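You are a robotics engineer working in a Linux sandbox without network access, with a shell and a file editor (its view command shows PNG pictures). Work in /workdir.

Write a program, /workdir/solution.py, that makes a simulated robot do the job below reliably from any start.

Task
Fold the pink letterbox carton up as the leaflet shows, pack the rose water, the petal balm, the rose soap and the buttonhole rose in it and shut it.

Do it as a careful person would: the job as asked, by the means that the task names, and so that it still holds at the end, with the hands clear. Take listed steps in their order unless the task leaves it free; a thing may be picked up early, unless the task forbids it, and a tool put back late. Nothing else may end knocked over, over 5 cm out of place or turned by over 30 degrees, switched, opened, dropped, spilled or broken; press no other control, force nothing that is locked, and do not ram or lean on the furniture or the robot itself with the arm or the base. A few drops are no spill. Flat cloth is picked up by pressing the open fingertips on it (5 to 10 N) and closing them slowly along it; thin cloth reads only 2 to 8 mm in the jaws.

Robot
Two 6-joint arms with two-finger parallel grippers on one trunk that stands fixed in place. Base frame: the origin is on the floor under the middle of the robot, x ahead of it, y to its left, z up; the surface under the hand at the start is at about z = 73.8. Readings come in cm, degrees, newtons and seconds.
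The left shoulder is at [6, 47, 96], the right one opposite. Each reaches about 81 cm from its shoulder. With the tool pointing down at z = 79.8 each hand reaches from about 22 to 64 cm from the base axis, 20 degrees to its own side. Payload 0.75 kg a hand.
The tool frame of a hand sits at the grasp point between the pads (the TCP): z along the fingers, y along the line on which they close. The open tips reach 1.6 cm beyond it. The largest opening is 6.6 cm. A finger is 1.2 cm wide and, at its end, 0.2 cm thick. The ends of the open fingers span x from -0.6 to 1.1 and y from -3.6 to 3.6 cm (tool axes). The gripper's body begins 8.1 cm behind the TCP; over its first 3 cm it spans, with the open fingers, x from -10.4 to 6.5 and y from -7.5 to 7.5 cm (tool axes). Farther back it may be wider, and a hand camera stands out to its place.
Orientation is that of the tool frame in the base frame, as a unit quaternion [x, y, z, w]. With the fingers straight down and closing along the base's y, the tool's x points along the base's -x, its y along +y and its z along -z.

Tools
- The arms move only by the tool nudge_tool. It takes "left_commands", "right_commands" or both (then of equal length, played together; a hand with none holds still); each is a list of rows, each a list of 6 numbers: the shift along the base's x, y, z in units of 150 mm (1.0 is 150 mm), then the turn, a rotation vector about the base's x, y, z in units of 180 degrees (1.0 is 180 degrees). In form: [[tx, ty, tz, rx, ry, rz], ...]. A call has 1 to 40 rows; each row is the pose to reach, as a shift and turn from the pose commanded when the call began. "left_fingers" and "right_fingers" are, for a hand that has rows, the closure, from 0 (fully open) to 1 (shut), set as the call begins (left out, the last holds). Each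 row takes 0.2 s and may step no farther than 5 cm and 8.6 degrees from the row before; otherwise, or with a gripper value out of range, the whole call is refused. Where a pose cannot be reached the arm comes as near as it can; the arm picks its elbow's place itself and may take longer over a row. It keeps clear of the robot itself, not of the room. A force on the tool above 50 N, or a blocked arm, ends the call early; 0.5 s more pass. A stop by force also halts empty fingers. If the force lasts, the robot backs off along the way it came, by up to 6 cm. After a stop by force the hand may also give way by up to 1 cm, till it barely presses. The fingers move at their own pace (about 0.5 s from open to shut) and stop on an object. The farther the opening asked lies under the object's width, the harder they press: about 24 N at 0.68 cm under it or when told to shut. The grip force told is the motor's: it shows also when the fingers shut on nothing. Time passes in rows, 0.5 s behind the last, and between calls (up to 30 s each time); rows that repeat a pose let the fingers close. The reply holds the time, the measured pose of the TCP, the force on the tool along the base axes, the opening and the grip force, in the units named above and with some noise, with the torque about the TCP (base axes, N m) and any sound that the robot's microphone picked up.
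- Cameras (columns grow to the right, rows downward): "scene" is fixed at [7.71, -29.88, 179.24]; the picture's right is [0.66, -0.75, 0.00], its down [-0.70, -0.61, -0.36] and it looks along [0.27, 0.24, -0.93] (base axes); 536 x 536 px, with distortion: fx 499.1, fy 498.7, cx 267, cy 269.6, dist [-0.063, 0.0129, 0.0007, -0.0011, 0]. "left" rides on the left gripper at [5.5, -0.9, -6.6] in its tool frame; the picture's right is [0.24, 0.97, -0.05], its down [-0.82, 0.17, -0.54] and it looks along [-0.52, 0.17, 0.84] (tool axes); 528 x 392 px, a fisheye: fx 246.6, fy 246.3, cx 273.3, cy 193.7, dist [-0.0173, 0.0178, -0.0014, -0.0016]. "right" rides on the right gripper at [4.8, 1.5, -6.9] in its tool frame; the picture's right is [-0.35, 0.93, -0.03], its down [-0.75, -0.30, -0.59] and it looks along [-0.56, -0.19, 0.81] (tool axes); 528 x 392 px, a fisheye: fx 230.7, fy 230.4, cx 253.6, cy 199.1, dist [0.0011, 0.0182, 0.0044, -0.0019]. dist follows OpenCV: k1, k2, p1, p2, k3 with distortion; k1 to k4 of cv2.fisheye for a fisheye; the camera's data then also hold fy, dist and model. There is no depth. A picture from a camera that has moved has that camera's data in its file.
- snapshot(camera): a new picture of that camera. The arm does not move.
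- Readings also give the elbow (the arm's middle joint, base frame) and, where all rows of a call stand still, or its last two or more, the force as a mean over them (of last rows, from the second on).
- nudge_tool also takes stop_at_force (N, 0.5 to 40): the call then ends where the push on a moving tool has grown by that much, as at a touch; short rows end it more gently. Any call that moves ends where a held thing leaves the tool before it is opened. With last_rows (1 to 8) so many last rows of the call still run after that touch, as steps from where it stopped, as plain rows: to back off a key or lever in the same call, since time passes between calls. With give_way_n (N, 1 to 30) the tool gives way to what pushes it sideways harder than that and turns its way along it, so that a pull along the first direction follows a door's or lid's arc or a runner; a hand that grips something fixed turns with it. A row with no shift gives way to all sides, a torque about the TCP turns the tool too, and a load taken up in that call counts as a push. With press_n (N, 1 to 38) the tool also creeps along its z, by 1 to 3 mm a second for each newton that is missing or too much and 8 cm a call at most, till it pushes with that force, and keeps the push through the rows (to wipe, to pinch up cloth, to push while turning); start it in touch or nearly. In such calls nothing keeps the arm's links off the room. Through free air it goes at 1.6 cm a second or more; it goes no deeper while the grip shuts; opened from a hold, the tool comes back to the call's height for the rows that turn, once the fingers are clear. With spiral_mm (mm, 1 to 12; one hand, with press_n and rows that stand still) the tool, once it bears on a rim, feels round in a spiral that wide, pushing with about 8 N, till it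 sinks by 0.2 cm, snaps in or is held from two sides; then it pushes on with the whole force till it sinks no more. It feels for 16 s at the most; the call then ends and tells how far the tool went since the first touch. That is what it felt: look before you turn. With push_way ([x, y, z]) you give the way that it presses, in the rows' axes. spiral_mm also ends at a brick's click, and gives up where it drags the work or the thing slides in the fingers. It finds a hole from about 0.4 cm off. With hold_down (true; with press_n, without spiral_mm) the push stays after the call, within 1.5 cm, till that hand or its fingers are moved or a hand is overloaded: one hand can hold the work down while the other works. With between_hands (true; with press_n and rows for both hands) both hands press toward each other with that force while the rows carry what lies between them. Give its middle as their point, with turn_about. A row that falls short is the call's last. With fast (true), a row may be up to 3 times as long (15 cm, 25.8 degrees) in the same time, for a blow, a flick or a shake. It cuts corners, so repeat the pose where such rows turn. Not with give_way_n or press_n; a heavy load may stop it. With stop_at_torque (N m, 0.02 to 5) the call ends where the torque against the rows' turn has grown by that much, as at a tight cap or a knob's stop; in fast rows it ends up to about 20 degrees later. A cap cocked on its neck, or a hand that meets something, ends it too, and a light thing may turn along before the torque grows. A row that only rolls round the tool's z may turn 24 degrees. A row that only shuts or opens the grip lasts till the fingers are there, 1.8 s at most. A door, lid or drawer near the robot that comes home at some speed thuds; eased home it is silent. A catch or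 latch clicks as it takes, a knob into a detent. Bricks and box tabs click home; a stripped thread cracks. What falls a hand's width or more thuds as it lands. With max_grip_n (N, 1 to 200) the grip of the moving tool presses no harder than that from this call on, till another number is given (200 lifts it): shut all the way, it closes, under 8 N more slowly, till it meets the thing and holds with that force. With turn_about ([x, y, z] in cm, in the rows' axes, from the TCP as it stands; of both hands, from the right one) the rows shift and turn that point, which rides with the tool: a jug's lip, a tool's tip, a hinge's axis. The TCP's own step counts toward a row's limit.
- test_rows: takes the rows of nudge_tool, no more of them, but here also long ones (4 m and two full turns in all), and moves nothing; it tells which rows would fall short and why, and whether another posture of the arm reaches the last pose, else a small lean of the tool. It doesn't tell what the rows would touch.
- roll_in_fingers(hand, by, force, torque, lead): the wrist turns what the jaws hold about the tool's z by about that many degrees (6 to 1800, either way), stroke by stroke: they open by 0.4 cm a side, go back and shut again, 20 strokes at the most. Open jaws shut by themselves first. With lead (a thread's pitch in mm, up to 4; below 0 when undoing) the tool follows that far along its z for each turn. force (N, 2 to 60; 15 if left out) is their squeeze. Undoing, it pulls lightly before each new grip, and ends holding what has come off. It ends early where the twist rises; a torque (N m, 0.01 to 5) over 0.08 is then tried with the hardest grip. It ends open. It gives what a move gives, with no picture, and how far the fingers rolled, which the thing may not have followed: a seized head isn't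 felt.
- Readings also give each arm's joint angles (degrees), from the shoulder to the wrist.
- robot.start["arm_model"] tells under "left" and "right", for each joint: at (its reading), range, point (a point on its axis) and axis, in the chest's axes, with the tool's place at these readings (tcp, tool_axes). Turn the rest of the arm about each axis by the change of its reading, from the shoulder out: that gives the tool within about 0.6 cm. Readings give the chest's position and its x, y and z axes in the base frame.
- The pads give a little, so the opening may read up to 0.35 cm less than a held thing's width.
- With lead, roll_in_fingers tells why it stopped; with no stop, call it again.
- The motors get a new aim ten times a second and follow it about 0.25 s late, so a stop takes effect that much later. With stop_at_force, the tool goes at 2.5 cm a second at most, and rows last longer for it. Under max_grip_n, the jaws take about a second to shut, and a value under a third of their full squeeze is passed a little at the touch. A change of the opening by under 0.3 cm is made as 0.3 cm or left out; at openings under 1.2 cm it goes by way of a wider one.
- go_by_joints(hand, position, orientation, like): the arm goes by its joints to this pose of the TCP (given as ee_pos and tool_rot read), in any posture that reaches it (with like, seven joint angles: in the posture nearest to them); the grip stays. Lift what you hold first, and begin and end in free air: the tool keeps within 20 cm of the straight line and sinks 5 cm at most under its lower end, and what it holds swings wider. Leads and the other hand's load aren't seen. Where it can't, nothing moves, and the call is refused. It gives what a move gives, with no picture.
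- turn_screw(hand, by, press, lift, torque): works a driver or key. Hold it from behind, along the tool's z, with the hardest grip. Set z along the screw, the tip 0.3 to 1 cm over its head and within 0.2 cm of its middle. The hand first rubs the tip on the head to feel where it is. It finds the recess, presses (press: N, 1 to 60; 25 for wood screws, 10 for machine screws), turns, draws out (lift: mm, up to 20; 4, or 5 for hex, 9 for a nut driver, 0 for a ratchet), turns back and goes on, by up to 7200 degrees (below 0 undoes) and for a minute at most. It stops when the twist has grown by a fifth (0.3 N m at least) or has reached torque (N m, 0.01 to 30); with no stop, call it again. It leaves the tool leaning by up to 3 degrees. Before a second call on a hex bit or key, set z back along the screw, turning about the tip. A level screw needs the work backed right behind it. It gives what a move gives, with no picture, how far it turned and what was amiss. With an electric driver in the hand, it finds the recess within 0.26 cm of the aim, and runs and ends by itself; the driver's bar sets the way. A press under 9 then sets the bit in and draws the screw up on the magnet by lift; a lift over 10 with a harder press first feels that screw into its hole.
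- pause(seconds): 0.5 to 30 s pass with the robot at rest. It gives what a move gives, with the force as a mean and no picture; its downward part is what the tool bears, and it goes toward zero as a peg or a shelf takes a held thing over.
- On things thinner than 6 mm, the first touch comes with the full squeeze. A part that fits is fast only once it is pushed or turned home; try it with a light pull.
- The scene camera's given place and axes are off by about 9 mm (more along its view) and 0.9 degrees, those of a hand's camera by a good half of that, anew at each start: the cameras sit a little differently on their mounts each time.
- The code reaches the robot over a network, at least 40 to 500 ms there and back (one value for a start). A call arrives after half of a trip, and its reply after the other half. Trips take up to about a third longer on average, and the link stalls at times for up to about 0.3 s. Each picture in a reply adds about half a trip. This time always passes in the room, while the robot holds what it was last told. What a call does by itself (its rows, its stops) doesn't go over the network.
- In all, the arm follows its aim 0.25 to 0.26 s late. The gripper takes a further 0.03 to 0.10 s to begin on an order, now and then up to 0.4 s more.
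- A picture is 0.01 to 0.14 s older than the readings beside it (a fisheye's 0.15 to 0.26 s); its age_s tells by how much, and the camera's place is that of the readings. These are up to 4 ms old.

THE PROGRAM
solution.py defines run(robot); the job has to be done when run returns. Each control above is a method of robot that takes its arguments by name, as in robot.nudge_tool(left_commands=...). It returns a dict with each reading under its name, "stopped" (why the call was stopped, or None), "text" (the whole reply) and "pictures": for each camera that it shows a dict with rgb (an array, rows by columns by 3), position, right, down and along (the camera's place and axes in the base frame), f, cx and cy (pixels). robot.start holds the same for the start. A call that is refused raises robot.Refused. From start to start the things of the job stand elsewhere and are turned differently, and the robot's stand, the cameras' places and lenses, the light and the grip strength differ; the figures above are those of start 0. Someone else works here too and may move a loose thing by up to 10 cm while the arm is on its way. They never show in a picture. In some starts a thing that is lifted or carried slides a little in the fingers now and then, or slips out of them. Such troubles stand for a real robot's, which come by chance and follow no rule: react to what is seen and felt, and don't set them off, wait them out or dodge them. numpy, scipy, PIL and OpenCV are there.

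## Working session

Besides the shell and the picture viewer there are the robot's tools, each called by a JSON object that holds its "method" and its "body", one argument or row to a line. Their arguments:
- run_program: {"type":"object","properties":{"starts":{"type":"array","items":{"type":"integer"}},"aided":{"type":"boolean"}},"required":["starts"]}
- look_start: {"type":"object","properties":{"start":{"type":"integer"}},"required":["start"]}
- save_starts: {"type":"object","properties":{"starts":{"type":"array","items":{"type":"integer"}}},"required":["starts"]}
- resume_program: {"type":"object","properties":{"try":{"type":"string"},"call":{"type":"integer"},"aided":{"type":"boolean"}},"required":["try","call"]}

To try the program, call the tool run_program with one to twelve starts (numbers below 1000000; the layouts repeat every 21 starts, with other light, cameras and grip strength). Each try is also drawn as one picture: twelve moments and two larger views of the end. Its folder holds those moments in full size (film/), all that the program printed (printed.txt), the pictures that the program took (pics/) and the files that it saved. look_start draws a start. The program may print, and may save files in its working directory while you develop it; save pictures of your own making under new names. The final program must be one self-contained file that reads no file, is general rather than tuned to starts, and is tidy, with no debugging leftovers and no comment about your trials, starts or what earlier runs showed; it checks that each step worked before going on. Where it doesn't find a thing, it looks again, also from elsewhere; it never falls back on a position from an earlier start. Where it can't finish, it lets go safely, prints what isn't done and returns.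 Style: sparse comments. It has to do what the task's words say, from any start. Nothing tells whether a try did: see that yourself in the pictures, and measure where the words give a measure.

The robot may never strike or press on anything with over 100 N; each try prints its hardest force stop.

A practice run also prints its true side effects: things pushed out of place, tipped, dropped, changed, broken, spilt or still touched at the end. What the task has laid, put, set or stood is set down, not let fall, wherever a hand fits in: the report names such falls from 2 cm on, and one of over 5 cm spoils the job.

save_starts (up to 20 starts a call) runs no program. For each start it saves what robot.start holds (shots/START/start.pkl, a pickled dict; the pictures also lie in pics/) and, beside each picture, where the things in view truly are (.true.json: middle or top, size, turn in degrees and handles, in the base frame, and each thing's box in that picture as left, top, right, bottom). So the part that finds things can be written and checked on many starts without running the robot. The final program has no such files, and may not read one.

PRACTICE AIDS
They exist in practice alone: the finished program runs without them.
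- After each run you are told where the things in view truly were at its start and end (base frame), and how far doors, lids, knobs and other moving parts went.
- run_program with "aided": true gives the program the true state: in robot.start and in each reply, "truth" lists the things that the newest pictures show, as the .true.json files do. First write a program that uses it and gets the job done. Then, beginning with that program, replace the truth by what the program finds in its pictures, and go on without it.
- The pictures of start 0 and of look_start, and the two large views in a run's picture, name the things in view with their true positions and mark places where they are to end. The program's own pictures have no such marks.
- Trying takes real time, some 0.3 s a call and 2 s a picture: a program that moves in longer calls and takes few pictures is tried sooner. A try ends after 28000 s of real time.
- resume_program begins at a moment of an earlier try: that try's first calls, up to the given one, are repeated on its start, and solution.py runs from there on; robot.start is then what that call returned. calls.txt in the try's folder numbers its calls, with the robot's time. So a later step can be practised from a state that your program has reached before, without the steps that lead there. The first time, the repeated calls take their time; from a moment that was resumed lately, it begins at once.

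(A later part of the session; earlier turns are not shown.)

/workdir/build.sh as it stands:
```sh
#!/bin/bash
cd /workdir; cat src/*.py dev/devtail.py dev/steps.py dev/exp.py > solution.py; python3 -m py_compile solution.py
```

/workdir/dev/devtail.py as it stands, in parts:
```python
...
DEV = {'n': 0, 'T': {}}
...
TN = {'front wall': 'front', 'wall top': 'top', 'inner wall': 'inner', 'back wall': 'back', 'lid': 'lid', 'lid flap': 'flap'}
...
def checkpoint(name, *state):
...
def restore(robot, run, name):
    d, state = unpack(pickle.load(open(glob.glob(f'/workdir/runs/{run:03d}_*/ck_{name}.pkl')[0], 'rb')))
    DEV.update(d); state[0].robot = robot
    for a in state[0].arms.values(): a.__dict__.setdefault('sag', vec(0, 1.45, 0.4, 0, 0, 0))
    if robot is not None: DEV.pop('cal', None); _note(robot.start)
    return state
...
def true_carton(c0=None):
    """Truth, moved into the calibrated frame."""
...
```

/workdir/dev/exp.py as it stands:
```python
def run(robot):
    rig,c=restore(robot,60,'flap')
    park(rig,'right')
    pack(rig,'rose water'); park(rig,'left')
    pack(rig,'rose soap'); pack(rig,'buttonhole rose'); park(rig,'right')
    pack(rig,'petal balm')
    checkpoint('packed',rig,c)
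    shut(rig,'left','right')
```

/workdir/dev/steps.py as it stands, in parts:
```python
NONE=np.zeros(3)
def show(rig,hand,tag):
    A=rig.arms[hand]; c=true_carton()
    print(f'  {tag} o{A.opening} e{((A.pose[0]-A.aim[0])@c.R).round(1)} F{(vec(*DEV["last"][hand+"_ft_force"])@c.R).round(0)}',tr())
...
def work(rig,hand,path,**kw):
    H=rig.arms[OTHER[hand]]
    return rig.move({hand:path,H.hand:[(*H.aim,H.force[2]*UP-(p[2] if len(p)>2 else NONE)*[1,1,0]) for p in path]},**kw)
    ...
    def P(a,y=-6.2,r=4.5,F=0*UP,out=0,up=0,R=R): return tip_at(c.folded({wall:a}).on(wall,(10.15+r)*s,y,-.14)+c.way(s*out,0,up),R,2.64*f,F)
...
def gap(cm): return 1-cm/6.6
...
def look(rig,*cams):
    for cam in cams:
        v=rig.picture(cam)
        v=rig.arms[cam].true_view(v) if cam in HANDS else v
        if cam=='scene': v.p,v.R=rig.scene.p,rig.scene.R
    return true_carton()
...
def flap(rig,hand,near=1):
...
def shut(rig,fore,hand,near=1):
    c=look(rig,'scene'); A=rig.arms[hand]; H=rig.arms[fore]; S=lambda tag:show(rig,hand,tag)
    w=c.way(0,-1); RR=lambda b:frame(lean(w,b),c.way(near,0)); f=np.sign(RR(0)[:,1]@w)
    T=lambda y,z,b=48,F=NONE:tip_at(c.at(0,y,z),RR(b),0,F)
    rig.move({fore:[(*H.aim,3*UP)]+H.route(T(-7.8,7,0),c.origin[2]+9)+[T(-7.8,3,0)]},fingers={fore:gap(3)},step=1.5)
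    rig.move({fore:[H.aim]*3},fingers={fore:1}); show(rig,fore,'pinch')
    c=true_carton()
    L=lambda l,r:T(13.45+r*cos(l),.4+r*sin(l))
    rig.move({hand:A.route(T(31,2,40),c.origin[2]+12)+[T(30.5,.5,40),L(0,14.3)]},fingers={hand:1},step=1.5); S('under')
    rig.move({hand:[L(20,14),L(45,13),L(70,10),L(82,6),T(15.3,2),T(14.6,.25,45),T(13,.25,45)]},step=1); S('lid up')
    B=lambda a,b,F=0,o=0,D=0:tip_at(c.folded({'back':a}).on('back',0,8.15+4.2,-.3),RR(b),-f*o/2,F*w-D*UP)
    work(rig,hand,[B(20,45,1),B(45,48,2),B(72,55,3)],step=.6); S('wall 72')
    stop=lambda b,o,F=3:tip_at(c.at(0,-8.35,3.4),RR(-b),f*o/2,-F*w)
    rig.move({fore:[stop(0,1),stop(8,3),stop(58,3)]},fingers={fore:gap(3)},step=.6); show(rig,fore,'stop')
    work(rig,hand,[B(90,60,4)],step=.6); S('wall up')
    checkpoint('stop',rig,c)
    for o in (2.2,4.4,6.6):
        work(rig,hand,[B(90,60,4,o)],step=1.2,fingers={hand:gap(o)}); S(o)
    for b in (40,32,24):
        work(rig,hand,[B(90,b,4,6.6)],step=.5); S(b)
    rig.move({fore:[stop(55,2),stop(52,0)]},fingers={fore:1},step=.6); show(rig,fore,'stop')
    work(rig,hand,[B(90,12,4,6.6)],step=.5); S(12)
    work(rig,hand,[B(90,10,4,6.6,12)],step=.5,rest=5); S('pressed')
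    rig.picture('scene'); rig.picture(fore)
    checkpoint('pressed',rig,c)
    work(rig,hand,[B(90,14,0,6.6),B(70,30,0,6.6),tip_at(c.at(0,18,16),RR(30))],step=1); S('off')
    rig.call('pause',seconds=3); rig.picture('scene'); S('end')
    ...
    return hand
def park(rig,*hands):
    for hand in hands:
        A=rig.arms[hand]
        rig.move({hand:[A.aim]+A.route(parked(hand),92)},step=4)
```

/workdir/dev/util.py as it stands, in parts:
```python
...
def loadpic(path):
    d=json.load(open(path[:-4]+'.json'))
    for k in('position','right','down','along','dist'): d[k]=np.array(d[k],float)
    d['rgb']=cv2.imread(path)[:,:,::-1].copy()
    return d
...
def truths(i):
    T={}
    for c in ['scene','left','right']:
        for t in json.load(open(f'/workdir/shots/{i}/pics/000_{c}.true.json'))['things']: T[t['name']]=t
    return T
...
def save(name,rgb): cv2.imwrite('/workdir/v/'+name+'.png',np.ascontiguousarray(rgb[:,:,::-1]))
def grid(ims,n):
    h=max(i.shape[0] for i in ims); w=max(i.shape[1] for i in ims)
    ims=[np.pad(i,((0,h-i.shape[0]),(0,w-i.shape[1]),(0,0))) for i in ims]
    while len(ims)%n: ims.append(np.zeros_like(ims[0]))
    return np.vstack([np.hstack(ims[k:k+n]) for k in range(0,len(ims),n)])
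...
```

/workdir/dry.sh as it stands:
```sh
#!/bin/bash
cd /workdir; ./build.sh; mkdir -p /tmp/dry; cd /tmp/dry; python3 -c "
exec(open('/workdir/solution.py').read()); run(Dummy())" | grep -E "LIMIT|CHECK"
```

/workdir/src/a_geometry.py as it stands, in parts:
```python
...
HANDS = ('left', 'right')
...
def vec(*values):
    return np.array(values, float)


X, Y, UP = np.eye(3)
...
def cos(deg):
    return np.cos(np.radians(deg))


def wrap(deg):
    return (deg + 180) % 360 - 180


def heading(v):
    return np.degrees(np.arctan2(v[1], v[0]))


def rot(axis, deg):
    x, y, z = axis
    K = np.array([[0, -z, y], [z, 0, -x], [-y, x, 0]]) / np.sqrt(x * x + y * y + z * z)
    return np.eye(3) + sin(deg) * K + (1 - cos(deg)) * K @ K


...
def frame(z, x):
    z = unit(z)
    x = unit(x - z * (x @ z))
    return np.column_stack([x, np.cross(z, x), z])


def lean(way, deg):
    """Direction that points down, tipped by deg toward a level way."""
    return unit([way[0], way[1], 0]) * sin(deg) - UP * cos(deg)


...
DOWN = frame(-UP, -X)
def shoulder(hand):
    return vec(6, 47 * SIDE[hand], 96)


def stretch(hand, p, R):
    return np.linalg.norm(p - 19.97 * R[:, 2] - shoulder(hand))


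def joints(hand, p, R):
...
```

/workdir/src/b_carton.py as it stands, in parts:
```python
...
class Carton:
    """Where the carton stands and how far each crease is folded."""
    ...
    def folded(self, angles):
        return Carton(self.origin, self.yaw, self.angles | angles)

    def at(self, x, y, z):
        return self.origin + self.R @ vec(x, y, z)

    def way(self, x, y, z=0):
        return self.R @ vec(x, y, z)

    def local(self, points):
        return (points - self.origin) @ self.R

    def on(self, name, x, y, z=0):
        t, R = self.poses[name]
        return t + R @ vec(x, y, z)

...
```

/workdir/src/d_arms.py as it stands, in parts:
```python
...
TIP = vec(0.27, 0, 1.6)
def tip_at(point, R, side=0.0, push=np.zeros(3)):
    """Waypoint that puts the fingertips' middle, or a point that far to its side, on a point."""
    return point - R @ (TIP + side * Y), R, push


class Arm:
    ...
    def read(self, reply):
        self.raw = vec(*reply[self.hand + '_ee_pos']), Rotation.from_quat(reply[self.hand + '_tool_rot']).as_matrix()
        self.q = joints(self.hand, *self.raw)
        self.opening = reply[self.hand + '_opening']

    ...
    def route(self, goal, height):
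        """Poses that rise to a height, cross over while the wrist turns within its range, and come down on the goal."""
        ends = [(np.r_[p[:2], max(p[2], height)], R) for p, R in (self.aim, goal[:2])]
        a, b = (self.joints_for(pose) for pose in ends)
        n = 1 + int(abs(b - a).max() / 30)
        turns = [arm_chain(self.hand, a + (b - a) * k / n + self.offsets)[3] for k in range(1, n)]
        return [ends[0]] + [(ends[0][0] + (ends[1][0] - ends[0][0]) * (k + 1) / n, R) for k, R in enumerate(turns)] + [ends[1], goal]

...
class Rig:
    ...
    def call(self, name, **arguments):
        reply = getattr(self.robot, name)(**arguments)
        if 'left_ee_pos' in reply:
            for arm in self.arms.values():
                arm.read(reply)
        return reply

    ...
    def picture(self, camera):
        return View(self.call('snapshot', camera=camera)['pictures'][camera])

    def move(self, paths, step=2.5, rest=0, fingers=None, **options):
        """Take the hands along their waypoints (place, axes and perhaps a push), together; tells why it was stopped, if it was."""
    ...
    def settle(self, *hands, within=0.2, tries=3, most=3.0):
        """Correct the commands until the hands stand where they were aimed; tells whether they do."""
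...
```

```bash
cd /workdir && python3 -c "
import sys; sys.path.insert(0,'dev'); from lib import *
for i in range(21):
    T=truths(i); out=[]
    for n in ('rose water','rose soap','petal balm','buttonhole rose'):
        if n not in T: out.append(n[-4:]+' ?'); continue
        t=T[n]; p=vec(*t['centre']); p[2]=76.3
        hand=min(HANDS,key=lambda h:stretch(h,p,DOWN)); s=stretch(hand,p,DOWN)
        a=abs(wrap(2*(t['yaw']-90*(n[0]=='b')-heading(p-shoulder(hand))))/2)
        out.append(f'{n[-4:]} {hand[0]}({p[0]:.0f},{p[1]:.0f}) {s:.0f}'+(f' ang{a:.0f}' if s>56 else ''))
    c=T['pink letterbox carton']
    print(i,c['centre'][:2],c['yaw'],'|',' | '.join(out))
"
```

```text
0 [32.7, -0.8] 143.0 | ater r(26,-57) 23 | soap l(45,26) 45 | balm l(58,20) 58 ang60 | rose r(46,-42) 41
1 [42.7, 27.4] 154.0 | ater l(32,53) 26 | soap l(40,62) 37 | balm r(36,-21) 40 | rose r(60,-16) 62 ang22
2 [42.8, 0.6] 142.0 | ater l(32,32) 30 | soap r(27,-43) 21 | balm l(45,27) 44 | rose r(43,-36) 39
3 [36.4, -15.2] 149.0 | ater l(44,21) 46 | soap r(24,-54) 19 | balm l(33,21) 38 | rose r(48,-56) 43
4 [46.2, 5.0] 179.0 | ater l(35,43) 30 | soap r(39,-45) 33 | balm l(42,28) 41 | rose r(51,-31) 48
5 [46.7, 16.4] -176.0 | ater l(44,46) 38 | soap l(34,42) 29 | balm r(42,-27) 42 | rose r(68,-11) 72 ang30
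6 [43.1, -16.2] -5.0 | ater l(68,18) 68 ang76 | soap l(34,18) 40 | balm r(27,-36) 24 | rose r(41,-51) 35
7 [40.9, -14.8] -11.0 | ater l(56,28) 54 | soap r(32,-52) 26 | balm l(34,30) 32 | rose r(55,-52) 49
8 [44.7, -16.4] 42.0 | ater r(30,-38) 26 | soap l(54,38) 49 | balm l(71,19) 71 ang0 | rose r(42,-49) 36
9 [42.8, -3.1] 163.0 | ater l(54,34) 49 | soap l(30,31) 29 | balm r(46,-41) 40 | rose r(58,-36) 54
10 [43.3, -1.1] 153.0 | ater l(41,27) 40 | soap l(63,21) 62 ang35 | balm r(29,-39) 24 | rose r(51,-41) 45
11 [48.3, 3.3] 172.0 | ater r(35,-35) 32 | soap l(45,37) 40 | balm l(74,35) 69 ang49 | rose r(56,-36) 51
12 [41.9, 7.8] 175.0 | ater r(33,-42) 27 | soap l(33,40) 28 | balm l(44,40) 39 | rose r(54,-24) 53
13 [41.9, 3.8] -169.0 | ater r(43,-36) 39 | soap l(26,28) 28 | balm l(59,28) 57 ang61 | rose r(58,-31) 54
14 [42.5, 0.4] -178.0 | ater l(44,40) 38 | soap r(40,-45) 34 | balm l(63,26) 61 ang5 | rose r(39,-37) 35
15 [41.9, -0.3] -159.0 | ater l(38,30) 36 | soap r(62,-33) 57 ang27 | balm l(35,40) 30 | rose r(48,-45) 42
16 [42.0, 2.1] 180.0 | ater r(38,-45) 32 | soap l(65,32) 61 ang80 | balm l(34,27) 35 | rose r(55,-30) 52
17 [41.4, -0.9] 161.0 | ater l(66,28) 63 ang85 | soap r(30,-49) 24 | balm l(45,23) 46 | rose r(55,-31) 51
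18 [43.1, 5.2] 168.0 | ater l(54,25) 53 | soap r(41,-41) 36 | balm l(47,34) 43 | rose r(54,-44) 48
19 [43.4, 4.3] -179.0 | ater l(39,34) 35 | soap r(37,-31) 35 | balm l(51,27) 49 | rose r(49,-33) 45
20 [47.3, 12.8] 165.0 | ater r(49,-46) 43 | soap l(34,30) 33 | balm l(41,44) 36 | rose r(57,-36) 53
```

```bash
cd /workdir && cat > src/g_grips.py <<'EOF'
# ---------------------------------------------------------------- planning how the gifts are taken and laid

# name: length, width, height, grip force
GIFTS = {'rose water': (7.4, 3.2, 2.6, 12), 'rose soap': (5.8, 3.6, 2.2, 10), 'petal balm': (5.1, 5.1, 2.4, 12),
         'buttonhole rose': (12.0, 0.8, 4.0, 6)}
WATER, SOAP, BALM, ROSE = GIFTS


def arrangements():
    """Ways to lay the gifts out in the carton: for each its X, Y and the direction of its length."""
    for y in (1, -1):
        for x in (1, -1):
            yield {WATER: (5.4 * x, 0.2 - 2.0 * y, 90), SOAP: (-5.2 * x, 0.2 - 2.6 * y, 90), BALM: (0.2 * x, 0.2 - 2.0 * y, 0),
                   ROSE: (-0.6 * x, 0.2 + 3.8 * y, 90 - 90 * x)}


def gripper_points(opening):
    """Points on the outside of the fingers, the gripper's body and its camera, in the tool frame."""
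    fingers = [(0.27 + x * (0.5 + 0.12 * up), y * (opening / 2 + 0.2 + 0.36 * up), 1.6 - up)
               for up in (0, 2, 4, 5, 6, 8) for x in (-1, 1) for y in (-1, 1)]
    return np.array(fingers + [(0, 7.5, -8.1), (0, -7.5, -8.1), (-10.4, 0, -9), (7.5, 2.5, -6), (7.5, -2.5, -6)])


def strain(hand, p, R):
    """How far a pose lies beyond what the arm does with ease."""
    q = joints(hand, p, R)
    body = p + gripper_points(6)[-5:] @ R.T
    platform = np.minimum(20.5 - body[:, 0], 87 - body[:, 2]).max()
    return (max(0, stretch(hand, p, R) - 57.5) + max(0, 19 - stretch(hand, p, R)) + max(0, platform)
            + 0.2 * (max(0, 18 - q[4]) + max(0, q[4] - 120) + max(0, abs(q[5]) - 165)))


def gripping(name, middle, R):
    """Pose of the tool that holds a gift whose middle is over this point of the surface."""
    height, beyond = (1.9, 1.1) if name == ROSE else (1.3, 0.65 - 0.9 * abs(R[2, 1]))
    return tip_at(middle + height * UP + beyond * R[:, 2], R)[:2]


def plan_grip(name, middle, along, carton, slot):
    """The cheapest way to take a gift to its slot: cost, hand, tool axes where it lies and tool axes in the carton."""
    spot, best = carton.at(*slot[:2], 0.45), (np.inf,)
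    outside = gripper_points(GIFTS[name][1] + 1)
    for hand in HANDS:
        for pitch, roll in [(p, r) for r in (0, 10, -10, 20, -20, 30, -30) for p in sorted(range(-48, 49, 8), key=abs)]:
            held = rot(X, roll) @ rot(Y, pitch) @ DOWN
            cost = abs(pitch) + (1.5 if name == ROSE else 4) * abs(roll)
            if cost >= best[0]:
                continue
            for flip in (0, 180):
                lay = rot(UP, carton.yaw + slot[2] + flip) @ held
                p = gripping(name, spot, lay)[0]
                x, y, z = carton.local(p + outside @ lay.T).T
                rubs = max(0, np.minimum(6 - z, np.maximum(abs(x) - 9.6, abs(y - 0.2) - 7.1)).max())
                takes = [rot(UP, along + flip + a) @ held for a in range(0, 360, {BALM: 20, ROSE: 360}.get(name, 180))]
                efforts = [100 * strain(hand, *gripping(name, middle + 4 * UP, R)) + abs(joints(hand, middle, R)[5]) / 30 for R in takes]
                total = cost + min(efforts) + 100 * (rubs + strain(hand, p + 5 * UP, lay))
                if total < best[0]:
                    best = (total, hand, takes[np.argmin(efforts)], lay)
    return best


EOF
cat > /tmp/t.py <<'EOF'
import sys,time; sys.path.insert(0,'/workdir/dev'); from lib import *
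for i in range(21):
    T=truths(i); t=T['pink letterbox carton']; m=abs(t['yaw'])<90
    c=Carton((max(42,t['centre'][0]-1),(-2 if m else 2),74.2),12 if m else 168)
    items={}
    for n in GIFTS:
        t=T[n]; a=t['yaw']-90*(n==ROSE)
        if n==ROSE and cos(a)<0: a+=180
        items[n]=(vec(*t['centre'][:2],74.2),a)
    t0=time.time()
    best=min(({n:plan_grip(n,*items[n],c,A[n]) for n in GIFTS} for A in arrangements()),key=lambda P:sum(p[0] for p in P.values()))
    print(i,f'{time.time()-t0:.1f}s',[f"{n[-4:]} {p[1][0]} c{p[0]:.0f} p{np.degrees(np.arcsin(p[2][2,0])):.0f} r{np.degrees(np.arcsin(p[2][2,1])):.0f}" for n,p in best.items()])
EOF
python3 /tmp/t.py
```

```text
0 0.6s ['ater r c24 p24 r0', 'soap l c2 p0 r0', 'balm l c8 p-8 r0', 'rose r c2 p0 r0']
1 2.0s ['ater l c24 p24 r0', 'soap l c0 p0 r0', 'balm r c56 p16 r-10', 'rose r c17 p-16 r0']
2 0.6s ['ater l c25 p24 r0', 'soap r c16 p16 r0', 'balm l c0 p0 r0', 'rose r c2 p0 r0']
3 0.6s ['ater l c25 p24 r0', 'soap r c17 p16 r0', 'balm l c0 p0 r0', 'rose r c0 p0 r0']
4 0.7s ['ater l c2 p0 r0', 'soap r c25 p24 r0', 'balm l c16 p16 r0', 'rose r c46 p0 r-30']
5 2.4s ['ater l c97 p15 r-20', 'soap l c10 p8 r0', 'balm r c48 p24 r0', 'rose r c148 p-44 r20']
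6 2.1s ['ater l c136 p0 r30', 'soap l c2 p0 r0', 'balm r c8 p8 r0', 'rose r c0 p0 r0']
7 0.9s ['ater l c18 p16 r0', 'soap r c1 p0 r0', 'balm l c16 p16 r0', 'rose r c1 p0 r0']
8 2.5s ['ater r c2 p0 r0', 'soap l c16 p16 r0', 'balm l c110 p-48 r0', 'rose r c1 p0 r0']
9 2.0s ['ater l c1 p0 r0', 'soap l c16 p16 r0', 'balm r c56 p16 r-10', 'rose r c9 p8 r0']
10 2.0s ['ater l c2 p0 r0', 'soap l c28 p24 r0', 'balm r c56 p16 r-10', 'rose r c8 p8 r0']
11 1.8s ['ater r c64 p24 r10', 'soap l c9 p8 r0', 'balm l c72 p-40 r0', 'rose r c54 p-7 r30']
12 0.6s ['ater r c24 p24 r0', 'soap l c2 p0 r0', 'balm l c0 p0 r0', 'rose r c1 p0 r0']
13 0.6s ['ater r c25 p24 r0', 'soap l c3 p0 r0', 'balm l c0 p0 r0', 'rose r c1 p0 r0']
14 0.7s ['ater l c24 p24 r0', 'soap r c17 p16 r0', 'balm l c16 p-16 r0', 'rose r c1 p0 r0']
15 0.6s ['ater l c24 p24 r0', 'soap r c17 p-16 r0', 'balm l c0 p0 r0', 'rose r c0 p0 r0']
16 0.6s ['ater r c25 p24 r0', 'soap l c43 p0 r10', 'balm l c0 p0 r0', 'rose r c0 p0 r0']
17 0.7s ['ater l c83 p0 r-20', 'soap r c17 p16 r0', 'balm l c0 p0 r0', 'rose r c0 p0 r0']
18 0.6s ['ater l c26 p24 r0', 'soap r c18 p16 r0', 'balm l c0 p0 r0', 'rose r c0 p0 r0']
19 0.6s ['ater l c25 p24 r0', 'soap r c17 p16 r0', 'balm l c0 p0 r0', 'rose r c8 p-8 r0']
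20 0.8s ['ater r c26 p24 r0', 'soap l c10 p8 r0', 'balm l c16 p16 r0', 'rose r c52 p0 r30']
```

```bash
cd /workdir && python3 - <<'EOF'
s=open('/workdir/dev/steps.py').read()
a=s.index("GIFTS={"); b=s.index("def park(")
s=s[:a]+'''def true_gift(name,table):
    t=DEV['T'][name]; p=vec(*t['centre'])+DEV['ref'][0]; p[2]=table
    a=t['yaw']-90*(name==ROSE)
    return p,a+180*(name==ROSE and cos(a)<0)
def pack(rig):
    c=look(rig,'scene')
    slots=min(arrangements(),key=lambda A:sum(plan_grip(n,*true_gift(n,c.origin[2]),c,A[n])[0] for n in GIFTS))
    for name in (WATER,SOAP,BALM,ROSE):
        c=true_carton(); p,a=true_gift(name,c.origin[2]); q=c.at(*slots[name][:2],.45)
        _,hand,take,lay=plan_grip(name,p,a,c,slots[name]); A=rig.arms[hand]; S=lambda tag:show(rig,hand,tag)
        rig.move({hand:A.route(gripping(name,p+6*UP,take),p[2]+14)},fingers={hand:gap(3.5 if name==ROSE else 6.6)},step=4,max_grip_n=200); rig.settle(hand)
        rig.picture(hand)
        rig.move({hand:gripping(name,p,take)},step=1.2)
        rig.move({hand:[A.aim]*8},fingers={hand:1},max_grip_n=GIFTS[name][3]); S('grip'); w=A.opening
        rig.move({hand:A.route(gripping(name,q+7*UP,lay),p[2]+12)},step=2.5); S('over'); rig.settle(hand)
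        rig.picture(hand)
        rig.move({hand:gripping(name,q,lay)},step=1); S('down')
        rig.move({hand:[A.aim]*3+[gripping(name,q+11*UP,lay)]},fingers={hand:gap(w+1)},step=1.5,max_grip_n=200)
        rig.picture(hand); t=DEV['T'][name]; print(name,slots[name],true_carton().local(vec(*t['centre'])+DEV['ref'][0]*[1,1,0]),round(t['yaw']-c.yaw),t['tilt'])
        park(rig,hand)
'''+s[b:]
open('/workdir/dev/steps.py','w').write(s)
open('/workdir/dev/exp.py','w').write('''def run(robot):
    rig,c=restore(robot,60,'flap')
    park(rig,'right','left')
    pack(rig)
    checkpoint('packed',rig,c)
    shut(rig,'left','right')
''')
EOF
./dry.sh
```

```text
CHECKPOINT packed call 223
CHECKPOINT stop call 230
CHECKPOINT pressed call 239
```

{"method": "resume_program", "body": {
  "try": "060_start14",
  "call": 166,
  "aided": true
}}

```text
start 14: the program ran to its end; ended at 638 s after 78 calls; force stops 0; side effects: giftbox front is still touched; giftbox roll is still touched; giftbox inner is still touched; picture: runs/062_start14/film.png
truly, at the start (base frame, cm): pink letterbox carton middle [42.5, 0.4, 74.3], turned -178.0 degrees; rose water middle [43.6, 39.8, 75.5], turned 146.0 degrees; pink letterbox carton inside top [42.5, 0.3, 74.5], turned -178.0 degrees; petal balm middle [62.7, 25.8, 75.4], turned -16.0 degrees; rose soap middle [39.6, -45.1, 75.3], turned 66.0 degrees; buttonhole rose middle [39.2, -37.1, 76.2], turned 78.0 degrees; pink letterbox carton right front ear middle [29.3, 10.7, 74.3], turned to -0.0 degrees (shut 90.0, open 0.0); pink letterbox carton front wall middle [42.1, 11.2, 74.3], turned to -0.0 degrees (shut 90.0, open 0.0); pink letterbox carton wall top middle [42.0, 14.2, 74.3], turned to -0.0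 degrees (shut 90.0, open 0.0); pink letterbox carton right side middle [29.7, 0.0, 74.3], turned to 0.0 degrees (shut 90.0, open 0.0); pink letterbox carton inner wall middle [41.9, 17.2, 74.3], turned to -0.0 degrees (shut 90.0, open 0.0); pink letterbox carton right back ear middle [30.1, -10.8, 74.3], turned to 0.0 degrees (shut 90.0, open 0.0); pink letterbox carton right lid wing middle [31.5, -21.4, 74.3], turned to 0.0 degrees (shut 90.0, open 0.0); pink letterbox carton back wall middle [42.9, -10.4, 74.3], turned to -0.0 degrees (shut 90.0, open 0.0); pink letterbox carton lid middle [43.2, -20.7, 74.3], turned to 0.0 degrees (shut 90.0, open 0.0); pink letterbox carton left front ear middle [54.9, 11.6, 74.3], turned to -0.0 degrees (shut 90.0, open 0.0)
truly, at the end (base frame, cm): pink letterbox carton middle [42.8, 1.3, 78.2], turned 167.0 degrees; rose water middle [48.9, 3.7, 77.9], turned -103.0 degrees; pink letterbox carton inside top [42.7, 1.2, 78.4], turned 167.0 degrees; petal balm middle [43.5, 6.1, 77.2], turned -13.0 degrees; rose soap middle [38.5, 6.7, 77.3], turned -103.0 degrees; buttonhole rose middle [42.2, 1.1, 80.8], turned -82.0 degrees; pink letterbox carton wall top middle [44.9, 10.5, 79.3], turned to 82.0 degrees (shut 90.0, open 0.0); pink letterbox carton front wall middle [44.7, 9.6, 76.8], turned to 89.5 degrees (shut 90.0, open 0.0); pink letterbox carton inner wall middle [44.5, 9.0, 77.2], turned to 97.1 degrees (shut 90.0, open 0.0); pink letterbox carton back wall middle [41.1, -6.1, 84.6], turned to 57.0 degrees (shut 90.0, open 0.0); pink letterbox carton left side middle [53.0, 0.2, 80.4], turned to 88.9 degrees (shut 90.0, open 0.0); pink letterbox carton right side middle [33.1, 4.8, 80.6], turned to 89.3 degrees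 (shut 90.0, open 0.0); pink letterbox carton lid middle [42.0, -2.5, 93.7], turned to 36.8 degrees (shut 90.0, open 0.0); pink letterbox carton left back ear middle [48.6, -5.8, 84.0], turned to 92.0 degrees (shut 90.0, open 0.0); pink letterbox carton right back ear middle [34.4, -2.8, 84.3], turned to 87.4 degrees (shut 90.0, open 0.0); pink letterbox carton left lid wing middle [51.7, -2.7, 92.9], turned to 96.9 degrees (shut 90.0, open 0.0)
truly, parts that move: pink letterbox carton right front ear turns from 90 (shut) to 0 (open) degrees: -0 at the start, -0 to 90.2 on the way, 89.6 at the end; pink letterbox carton front wall turns from 90 (shut) to 0 (open) degrees: -0 at the start, -0 to 90.5 on the way, 89.5 at the end; pink letterbox carton wall top turns from 90 (shut) to 0 (open) degrees: -0 at the start, -0 to 84.1 on the way, 82 at the end; pink letterbox carton right side turns from 90 (shut) to 0 (open) degrees: 0 at the start, 0 to 89.6 on the way, 89.3 at the end; pink letterbox carton inner wall turns from 90 (shut) to 0 (open) degrees: -0 at the start, -0 to 100.3 on the way, 97.1 at the end; pink letterbox carton right back ear turns from 90 (shut) to 0 (open) degrees: 0 at the start, 0 to 129.4 on the way, 87.4 at the end; pink letterbox carton right lid wing turns from 90 (shut) to 0 (open) degrees: 0 at the start, 0 to 93.3 on the way, 93.3 at the end; pink letterbox carton back wall turns from 90 (shut) to 0 (open) degrees: -0 at the start, -0 to 91.7 on the way, 57 at the end
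 e[ 0.   0.  -0.2] F[ 4. -0.  2.] [173] c42.6,1.9 y169 
  over o3.38 e[ 0.1 -0.  -0.3] F[-2.  1.  2.] [175] c42.6,1.9 y169 
  down o3.38 e[-0.1 -0.3 -0.2] F[-1.  1.  1.] [180] c42.6,1.9 y169 
rose water (-5.4, -1.8, 90) [-5.51 -1.45  1.55] -271 0
  grip o3.82 e[ 0.1 -0.1 -0.2] F[-0.  0.  2.] [188] c42.8,1.9 y169 
  over o3.82 e[ 0.1  0.1 -0.5] F[-2. -3.  2.] [190] c42.8,1.9 y169 
  down o3.82 e[ 0.1 -0.  -0.1] F[-1. -3.  4.] [195] c42.8,1.9 y169 
rose soap (5.2, -2.4, 90) [ 5.17 -2.48  1.35] -270 0
  grip o5.02 e[ 0.2 -0.1 -0.2] F[ 3. -1.  5.] [203] c42.6,1.9 y169 
  over o5.02 e[-0.  -0.1 -0.1] F[-3.  1.  3.] [204] c42.6,1.9 y169 
  down o5.02 e[ 0.2 -0.  -0.1] F[-1.  1.  2.] [206] c42.6,1.9 y169 
petal balm (-0.2, -1.8, 0) [ 0.38 -1.85  1.45] -180 0
  grip o0.77 e[-0.1 -0.1 -0.1] F[-3. -2.  3.] [215] c42.6,1.9 y169 
  over o0.77 e[ 0.2  0.3 -0.6] F[1. 5. 2.] [216] c42.6,1.9 y169 
  down o0.77 e[-0.1 -0.2  0.2] F[-1. -2.  2.] [219] c42.6,1.9 y169 
buttonhole rose (0.6, 4.0, 180) [0.58 4.7  2.25] -110 105
CHECKPOINT packed call 222
  pinch o0.84 e[ 0.  -0.1 -0. ] F[ 2. -3.  5.] [225] c42.6,1.9 y169 
  under o0.0 e[-1.   0.   0.3] F[4. 7. 4.] [226] c42.9,2.3 y169 
  lid up o0.0 e[-0.5 -0.5  0.5] F[5. 6. 4.] [227] c42.9,2.2 y169 back=34 lid=47
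  wall 72 o0.0 e[-0.4 -0.4  0.3] F[5. 8. 2.] [228] c42.8,1.9 y169 tilt1 back=75 front=90 lid=33 be+=89
  stop o3.07 e[-0.1 -0.   0. ] F[-2. -1.  3.] [229] c42.8,2.0 y169 back=78
  wall up o0.0 e[-0.4 -0.5  0.4] F[ 5. 10.  4.] [230] c42.9,2.2 y169 back=90
CHECKPOINT stop call 230
  2.2 o2.14 e[-0.7 -0.1  0.4] F[ 2. 10. -4.] [231] c43.1,2.5 y170 tilt5 be+=91
  4.4 o4.42 e[-1.  -0.2  1. ] F[ 1. 12. -2.] [232] c43.3,2.5 y170 tilt14 be-=95 be+=94
  6.6 o6.6 e[-0.8 -0.5  1.4] F[ 2. 11. -2.] [233] c43.2,2.5 y170 tilt24 
  40 o6.48 e[-2.3  0.3  2.4] F[ 7. 32. 18.] [234] c44.6,3.6 y173 tilt22 be-=118 be+=117
  32 o6.34 e[-2.6  1.5  1.3] F[ 8. 37. 14.] [235] c45.1,4.1 y174 tilt14 be-=126 be+=126
  24 o6.26 e[-2.9  2.3  0.4] F[ 6. 35.  8.] [236] c45.3,4.3 y175 tilt7 be-=129 lid=55 be+=129
  stop o1.99 e[-1.7 -2.8  0.6] F[  5. -25.   5.] [237] c45.2,4.8 y172 tilt7 inner=96 top=83
  12 o6.19 e[-2.8  2.2  0.6] F[ 8. 40. 11.] [238] c45.6,5.1 y173 tilt3 lid=57
  pressed o6.22 e[-2.6  2.2  0.1] F[ 7. 37. 19.] [239] c45.4,5.3 y171 lid=45
CHECKPOINT pressed call 241
  off o6.6 e[-0.3 -0.3  0.9] F[-6. -8. -2.] [242] c42.8,1.3 y167 tilt27 back=57 be-=92 lid=37 be+=87
  end o6.6 e[-0.3 -0.3  0.9] F[-6. -7. -2.] [244] c42.8,1.3 y167 tilt27
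```

```bash
cd /workdir && ls runs/062_start14/pics/*.png | xargs -n1 basename | tr '\n' ' '; python3 -c "
import sys; sys.path.insert(0,'dev'); from lib import *
fs=sorted(glob.glob('runs/062_start14/pics/*.png'))
ims=[cv2.resize(loadpic(fs[k])['rgb'],(440,327),interpolation=cv2.INTER_AREA) for k in (1,4,7,10,12,15)]
save('p',grid(ims,3))
for n,name,last,arms,T in log(62):
    if 227<=n<=236 and 'carton' in T:
        c=Carton((42.6,1.9,74.2),169)
        p,R=arms['right'][2]; o=last['right_opening']/2
        print(n,c.local(p+R@(TIP+o*Y)).round(1),c.local(p+R@(TIP-o*Y)).round(1),{TN[k]:round(v['now']) for k,v in T.items() if TN.get(k) in ('back','lid','flap','wing+','wing-')},[c.local(vec(*T[k]['pivot'])).round(1) for k in ('back wall','lid','lid flap') if k in T])
"
```

```text
221_scene.png 223_left.png 231_left.png 234_left.png 239_right.png 247_right.png 251_right.png 255_left.png 259_left.png 262_left.png 268_right.png 273_right.png 276_right.png 278_scene.png 296_scene.png 297_left.png 300_scene.png 227 [-0.9 11.9  0.8] [-0.9 11.9  0.8] {'back': 34, 'lid': 47} [array([-0.3,  7.8,  0.1]), array([-0.3, 12.2,  3.1])]
228 [-0.7  8.7  4.4] [-0.7  8.7  4.4] {'back': 75, 'lid': 33, 'wing-': 97} [array([-0.2,  8.1,  0.5]), array([-0.2,  9.3,  5.6])]
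229 [-0.7  8.6  4.5] [-0.7  8.6  4.5] {'back': 78, 'lid': 32, 'wing-': 97} [array([-0.2,  8. ,  0.1]), array([-0.2,  9.1,  5.3])]
230 [-0.7  7.4  4.8] [-0.7  7.4  4.8] {'back': 90, 'lid': 32, 'flap': 96, 'wing-': 97} [array([-0.3,  7.8,  0.1]), array([-0.3,  7.8,  5.4]), array([-0.2, -0.4, 18.4])]
231 [-1.   6.6  6.7] [-1.   7.7  4.9] {'back': 90, 'lid': 32, 'flap': 96} [array([-0.5,  7.4,  1.5]), array([-0.6,  7. ,  6.8]), array([-0.4, -2.3, 19. ])]
232 [-1.2  5.4  9.2] [-1.3  7.5  5.4] {'back': 91, 'lid': 32, 'flap': 96} [array([-0.8,  7.2,  4.2]), array([-0.7,  5.8,  9.3]), array([-0.5, -5.4, 19.8])]
233 [-1.1  4.1 11.6] [-1.2  7.2  5.7] {'back': 91, 'lid': 32, 'flap': 96} [array([-0.6,  6.7,  6.8]), array([-0.6,  4.5, 11.6]), array([-0.3, -8.2, 20. ])]
234 [-2.6  3.  11.2] [-2.6  7.8  6.8] {'back': 91, 'lid': 32, 'flap': 96} [array([-2.3,  5.5,  6.3]), array([-2.1,  3.4, 11.1]), array([-1.2, -9.2, 19.8])]
235 [-3.1  3.6  9.1] [-3.   8.9  5.7] {'back': 92, 'lid': 32, 'flap': 96} [array([-2.7,  5.3,  4. ]), array([-2.5,  3.9,  9.1]), array([-1.6, -7.3, 19.5])]
236 [-3.5  3.9  7.4] [-3.4  9.6  4.9] {'back': 92, 'lid': 55, 'flap': 96, 'wing-': 97} [array([-3.1,  5.2,  2.1]), array([-3. ,  4.4,  7.3]), array([-1.6, -9.3, 14.1])]
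```

View /workdir/v/p.png

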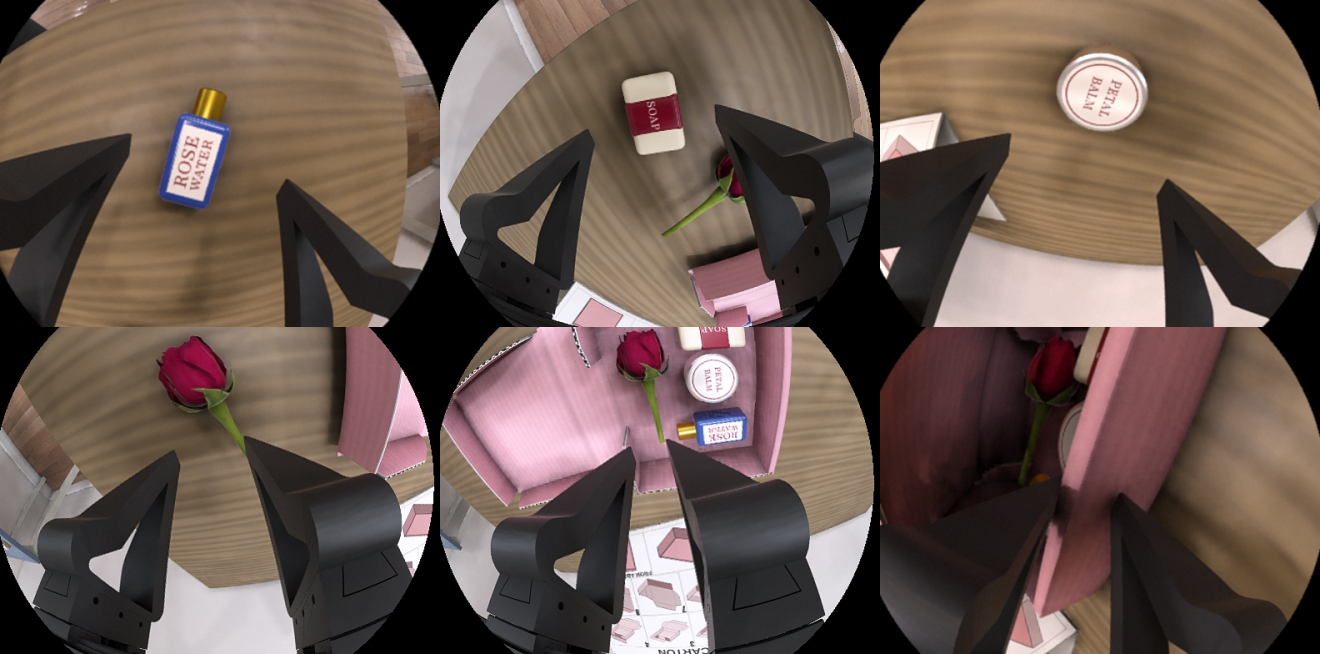

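```bash
cd /workdir
python3 - <<'EOF'
s=open('/workdir/dev/steps.py').read()
a=s.index("    work(rig,hand,[B(20,45,1),B(45,48,2),B(72,55,3)]"); b=s.index("    for b in (40,32,24):")
s=s[:a]+'''    work(rig,hand,[B(20,45,1),B(45,48,1),B(72,55,2),B(86,58,2)],step=.6,rest=10); S('wall 86')
    rig.move({hand:[B(60,55),B(40,55),T(17,6,65)]},step=1.2); S('back')
    rig.move({hand:[T(16.5,6.8,74)]*2+[B(48,74,0,6.6)]},fingers={hand:0},step=1); S('48')
    work(rig,hand,[B(70,72,1,6.6)],step=.6); S('70')
    stop=lambda b,o,F=2:tip_at(c.at(0,-8.35,3.4),RR(-b),f*o/2,-F*w)
    rig.move({fore:[stop(0,1),stop(8,3),stop(58,3)]},fingers={fore:gap(3)},step=.6); show(rig,fore,'stop')
    work(rig,hand,[B(90,60,3,6.6)],step=.6); S('wall up')
    checkpoint('stop',rig,c)
'''+s[b:].replace(",4,6.6",",3,6.6")
open('/workdir/dev/steps.py','w').write(s)
open('/workdir/dev/exp.py','w').write('''def run(robot):
    rig,c=restore(robot,62,'packed')
    shut(rig,'left','right')
''')
EOF
./dry.sh
```

```text
CHECKPOINT stop call 232
CHECKPOINT pressed call 238
```

{"method": "resume_program", "body": {
  "try": "062_start14",
  "call": 222,
  "aided": true
}}

```text
start 14: the program ran to its end; ended at 643 s after 22 calls; force stops 0; side effects: giftbox front is still touched; picture: runs/063_start14/film.png
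truly, at the start (base frame, cm): pink letterbox carton middle [42.5, 0.4, 74.3], turned -178.0 degrees; rose water middle [43.6, 39.8, 75.5], turned 146.0 degrees; pink letterbox carton inside top [42.5, 0.3, 74.5], turned -178.0 degrees; petal balm middle [62.7, 25.8, 75.4], turned -16.0 degrees; rose soap middle [39.6, -45.1, 75.3], turned 66.0 degrees; buttonhole rose middle [39.2, -37.1, 76.2], turned 78.0 degrees; pink letterbox carton right front ear middle [29.3, 10.7, 74.3], turned to -0.0 degrees (shut 90.0, open 0.0); pink letterbox carton front wall middle [42.1, 11.2, 74.3], turned to -0.0 degrees (shut 90.0, open 0.0); pink letterbox carton wall top middle [42.0, 14.2, 74.3], turned to -0.0 degrees (shut 90.0, open 0.0); pink letterbox carton right side middle [29.7, 0.0, 74.3], turned to 0.0 degrees (shut 90.0, open 0.0); pink letterbox carton inner wall middle [41.9, 17.2, 74.3], turned to -0.0 degrees (shut 90.0, open 0.0); pink letterbox carton right back ear middle [30.1, -10.8, 74.3], turned to 0.0 degrees (shut 90.0, open 0.0); pink letterbox carton right lid wing middle [31.5, -21.4, 74.3], turned to 0.0 degrees (shut 90.0, open 0.0); pink letterbox carton back wall middle [42.9, -10.4, 74.3], turned to -0.0 degrees (shut 90.0, open 0.0); pink letterbox carton lid middle [43.2, -20.7, 74.3], turned to 0.0 degrees (shut 90.0, open 0.0); pink letterbox carton left front ear middle [54.9, 11.6, 74.3], turned to -0.0 degrees (shut 90.0, open 0.0)
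truly, at the end (base frame, cm): pink letterbox carton middle [43.3, 1.9, 74.3], turned 168.0 degrees; rose water middle [49.0, 2.3, 75.8], turned -101.0 degrees; pink letterbox carton inside top [43.2, 1.7, 74.5], turned 168.0 degrees; petal balm middle [43.4, 3.8, 75.7], turned -11.0 degrees; rose soap middle [38.5, 5.3, 75.6], turned -101.0 degrees; buttonhole rose middle [41.8, -2.3, 76.5], turned 62.0 degrees; pink letterbox carton wall top middle [44.9, 9.6, 79.7], turned to 80.4 degrees (shut 90.0, open 0.0); pink letterbox carton front wall middle [44.9, 9.9, 77.0], turned to 89.5 degrees (shut 90.0, open 0.0); pink letterbox carton inner wall middle [44.8, 9.2, 77.1], turned to 98.7 degrees (shut 90.0, open 0.0); pink letterbox carton lid flap middle [41.1, -8.5, 93.6], turned to 94.7 degrees (shut 90.0, open 0.0); pink letterbox carton lid middle [40.7, -10.1, 86.0], turned to 36.6 degrees (shut 90.0, open 0.0); pink letterbox carton left lid wing middle [50.4, -10.1, 86.5], turned to 96.9 degrees (shut 90.0, open 0.0); pink letterbox carton left side middle [53.2, -0.2, 77.0], turned to 88.9 degrees (shut 90.0, open 0.0); pink letterbox carton right lid wing middle [31.8, -6.2, 86.5], turned to 93.2 degrees (shut 90.0, open 0.0); pink letterbox carton right side middle [33.3, 4.0, 77.0], turned to 89.3 degrees (shut 90.0, open 0.0); pink letterbox carton back wall middle [41.2, -7.8, 76.3], turned to 48.8 degrees (shut 90.0, open 0.0)
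truly, parts that move: pink letterbox carton right front ear turns from 90 (shut) to 0 (open) degrees: -0 at the start, -0 to 90 on the way, 89.6 at the end; pink letterbox carton front wall turns from 90 (shut) to 0 (open) degrees: -0 at the start, -0 to 90.5 on the way, 89.5 at the end; pink letterbox carton wall top turns from 90 (shut) to 0 (open) degrees: -0 at the start, -0 to 80.4 on the way, 80.4 at the end; pink letterbox carton right side turns from 90 (shut) to 0 (open) degrees: 0 at the start, 0 to 89.6 on the way, 89.3 at the end; pink letterbox carton inner wall turns from 90 (shut) to 0 (open) degrees: -0 at the start, -0 to 100.1 on the way, 98.7 at the end; pink letterbox carton right back ear turns from 90 (shut) to 0 (open) degrees: 0 at the start, 0 to 99.4 on the way, 99.4 at the end; pink letterbox carton right lid wing turns from 90 (shut) to 0 (open) degrees: 0 at the start, 0 to 93.3 on the way, 93.2 at the end; pink letterbox carton back wall turns from 90 (shut) to 0 (open) degrees: -0 at the start, -0 to 90.8 on the way, 48.8 at the end
  pinch o0.84 e[ 0.  -0.  -0.1] F[-3.  1.  5.] [225] c42.6,2.0 y169 
  under o0.0 e[-1.   0.1  0.3] F[5. 9. 6.] [226] c43.0,2.4 y169 
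  lid up o0.0 e[-0.5 -0.5  0.5] F[5. 6. 4.] [227] c43.0,2.3 y169 back=34 lid=47
  wall 86 o0.0 e[-0.5 -0.4  0.5] F[5. 9. 4.] [228] c43.0,2.3 y169 back=87 lid=33 be+=89
  back o0.0 e[-0.6 -0.5  0.7] F[-4. -4. -7.] [229] c42.8,2.0 y169 back=39
  48 o6.6 e[-0.6 -0.3  0.6] F[4. 6. 5.] [230] c42.8,2.0 y169 back=63 lid=45 be+=88
  70 o6.6 e[-0.5 -0.3  0.4] F[ 1.  4. -7.] [231] c42.8,2.0 y169 back=73 lid=39
  stop o3.05 e[-0.1 -0.1  0. ] F[-1. -1.  3.] [232] c43.0,2.1 y169 back=75 lid=36
  wall up o6.6 e[-0.5 -0.4  0.6] F[ 1.  4. -6.] [233] c43.0,2.2 y169 back=90 be+=90
CHECKPOINT stop call 233
  40 o6.6 e[-0.4 -0.5  0.7] F[ 5. 10.  4.] [234] c43.0,2.2 y169 lid=52
  32 o6.6 e[-0.3 -0.5  0.6] F[ 6. 10.  3.] [235] c43.0,2.2 y169 lid=61
  24 o6.55 e[-0.4 -0.5  1.1] F[ 6. 13.  6.] [236] c43.0,2.3 y169 lid=66
  stop o0.0 e[-0.7  0.   1.9] F[ 6. -6.  7.] [237] c43.1,1.9 y169 front=90 inner=99 lid=69 be+=92
  12 o6.46 e[-0.8 -0.3  1.8] F[ 7. 20. 13.] [238] c43.5,2.0 y169 be-=95 lid=72 be+=94
  pressed o6.48 e[-0.9 -0.3  2. ] F[ 8. 22. 23.] [239] c43.5,2.1 y169 be-=100 be+=99
CHECKPOINT pressed call 241
  off o6.58 e[-0.4 -0.3  0.9] F[-6. -6. -2.] [242] c43.3,1.9 y168 back=49 be-=89 lid=37
  end o6.58 e[-0.4 -0.2  0.9] F[-6. -7. -3.] [244] c43.3,1.9 y168
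```

```bash
cd /workdir
python3 - <<'EOF'
s=open('/workdir/dev/steps.py').read()
a=s.index("    rig.move({hand:[T(16.5,6.8,74)]*2")
s=s[:a]+'''    rig.move({fore:[H.aim]*2+[T(-7.8,7,0),T(-11,8,-30),T(-10.5,4,-50)]},fingers={fore:gap(2.5)},step=1.5)
    c=look(rig,'scene')
    rig.move({fore:[H.aim,T(-8.6,4,-50)]},fingers={fore:1},step=1); show(rig,fore,'stop')
    checkpoint('stop',rig,c)
    shut2(rig,fore,hand,near)
def shut2(rig,fore,hand,near=1):
    c=true_carton(); A=rig.arms[hand]; H=rig.arms[fore]; S=lambda tag:show(rig,hand,tag)
    w=c.way(0,-1); RR=lambda b:frame(lean(w,b),c.way(near,0)); f=np.sign(RR(0)[:,1]@w)
    T=lambda y,z,b=48,F=NONE:tip_at(c.at(0,y,z),RR(b),0,F)
    B=lambda a,b,F=0,o=6.6,D=0:tip_at(c.folded({'back':a}).on('back',0,8.15+4,-.3),RR(b),-f*o/2,F*w-D*UP)
    rig.move({hand:[T(16.5,6.8,74)]*2+[B(48,74)]},fingers={hand:0},step=1); S('48')
    work(rig,hand,[B(70,72,1),B(82,62,1)],step=.6); S('82')
    for b in (45,35,27,20):
        work(rig,hand,[B(83,b,1)],step=.5); S(b)
    work(rig,hand,[B(90,13,2)],step=.5); S(13)
    work(rig,hand,[B(90,12,2,6.6,8)],step=.5,rest=5); S('pressed')
    rig.picture('scene'); rig.picture(fore)
    checkpoint('pressed',rig,c)
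    work(rig,hand,[B(90,16),B(70,30),tip_at(c.at(0,18,16),RR(30))],step=1); S('off')
    rig.call('pause',seconds=3); rig.picture('scene'); S('end')
'''
open('/workdir/dev/steps.py','w').write(s)
s=open('/workdir/src/d_arms.py').read()
s=s.replace('''come down on the goal."""
''','''come down on the goal."""
        self.bias = np.zeros(6)
''')
open('/workdir/src/d_arms.py','w').write(s)
EOF
./dry.sh
```

```text
CHECKPOINT stop call 230
CHECKPOINT pressed call 238
```

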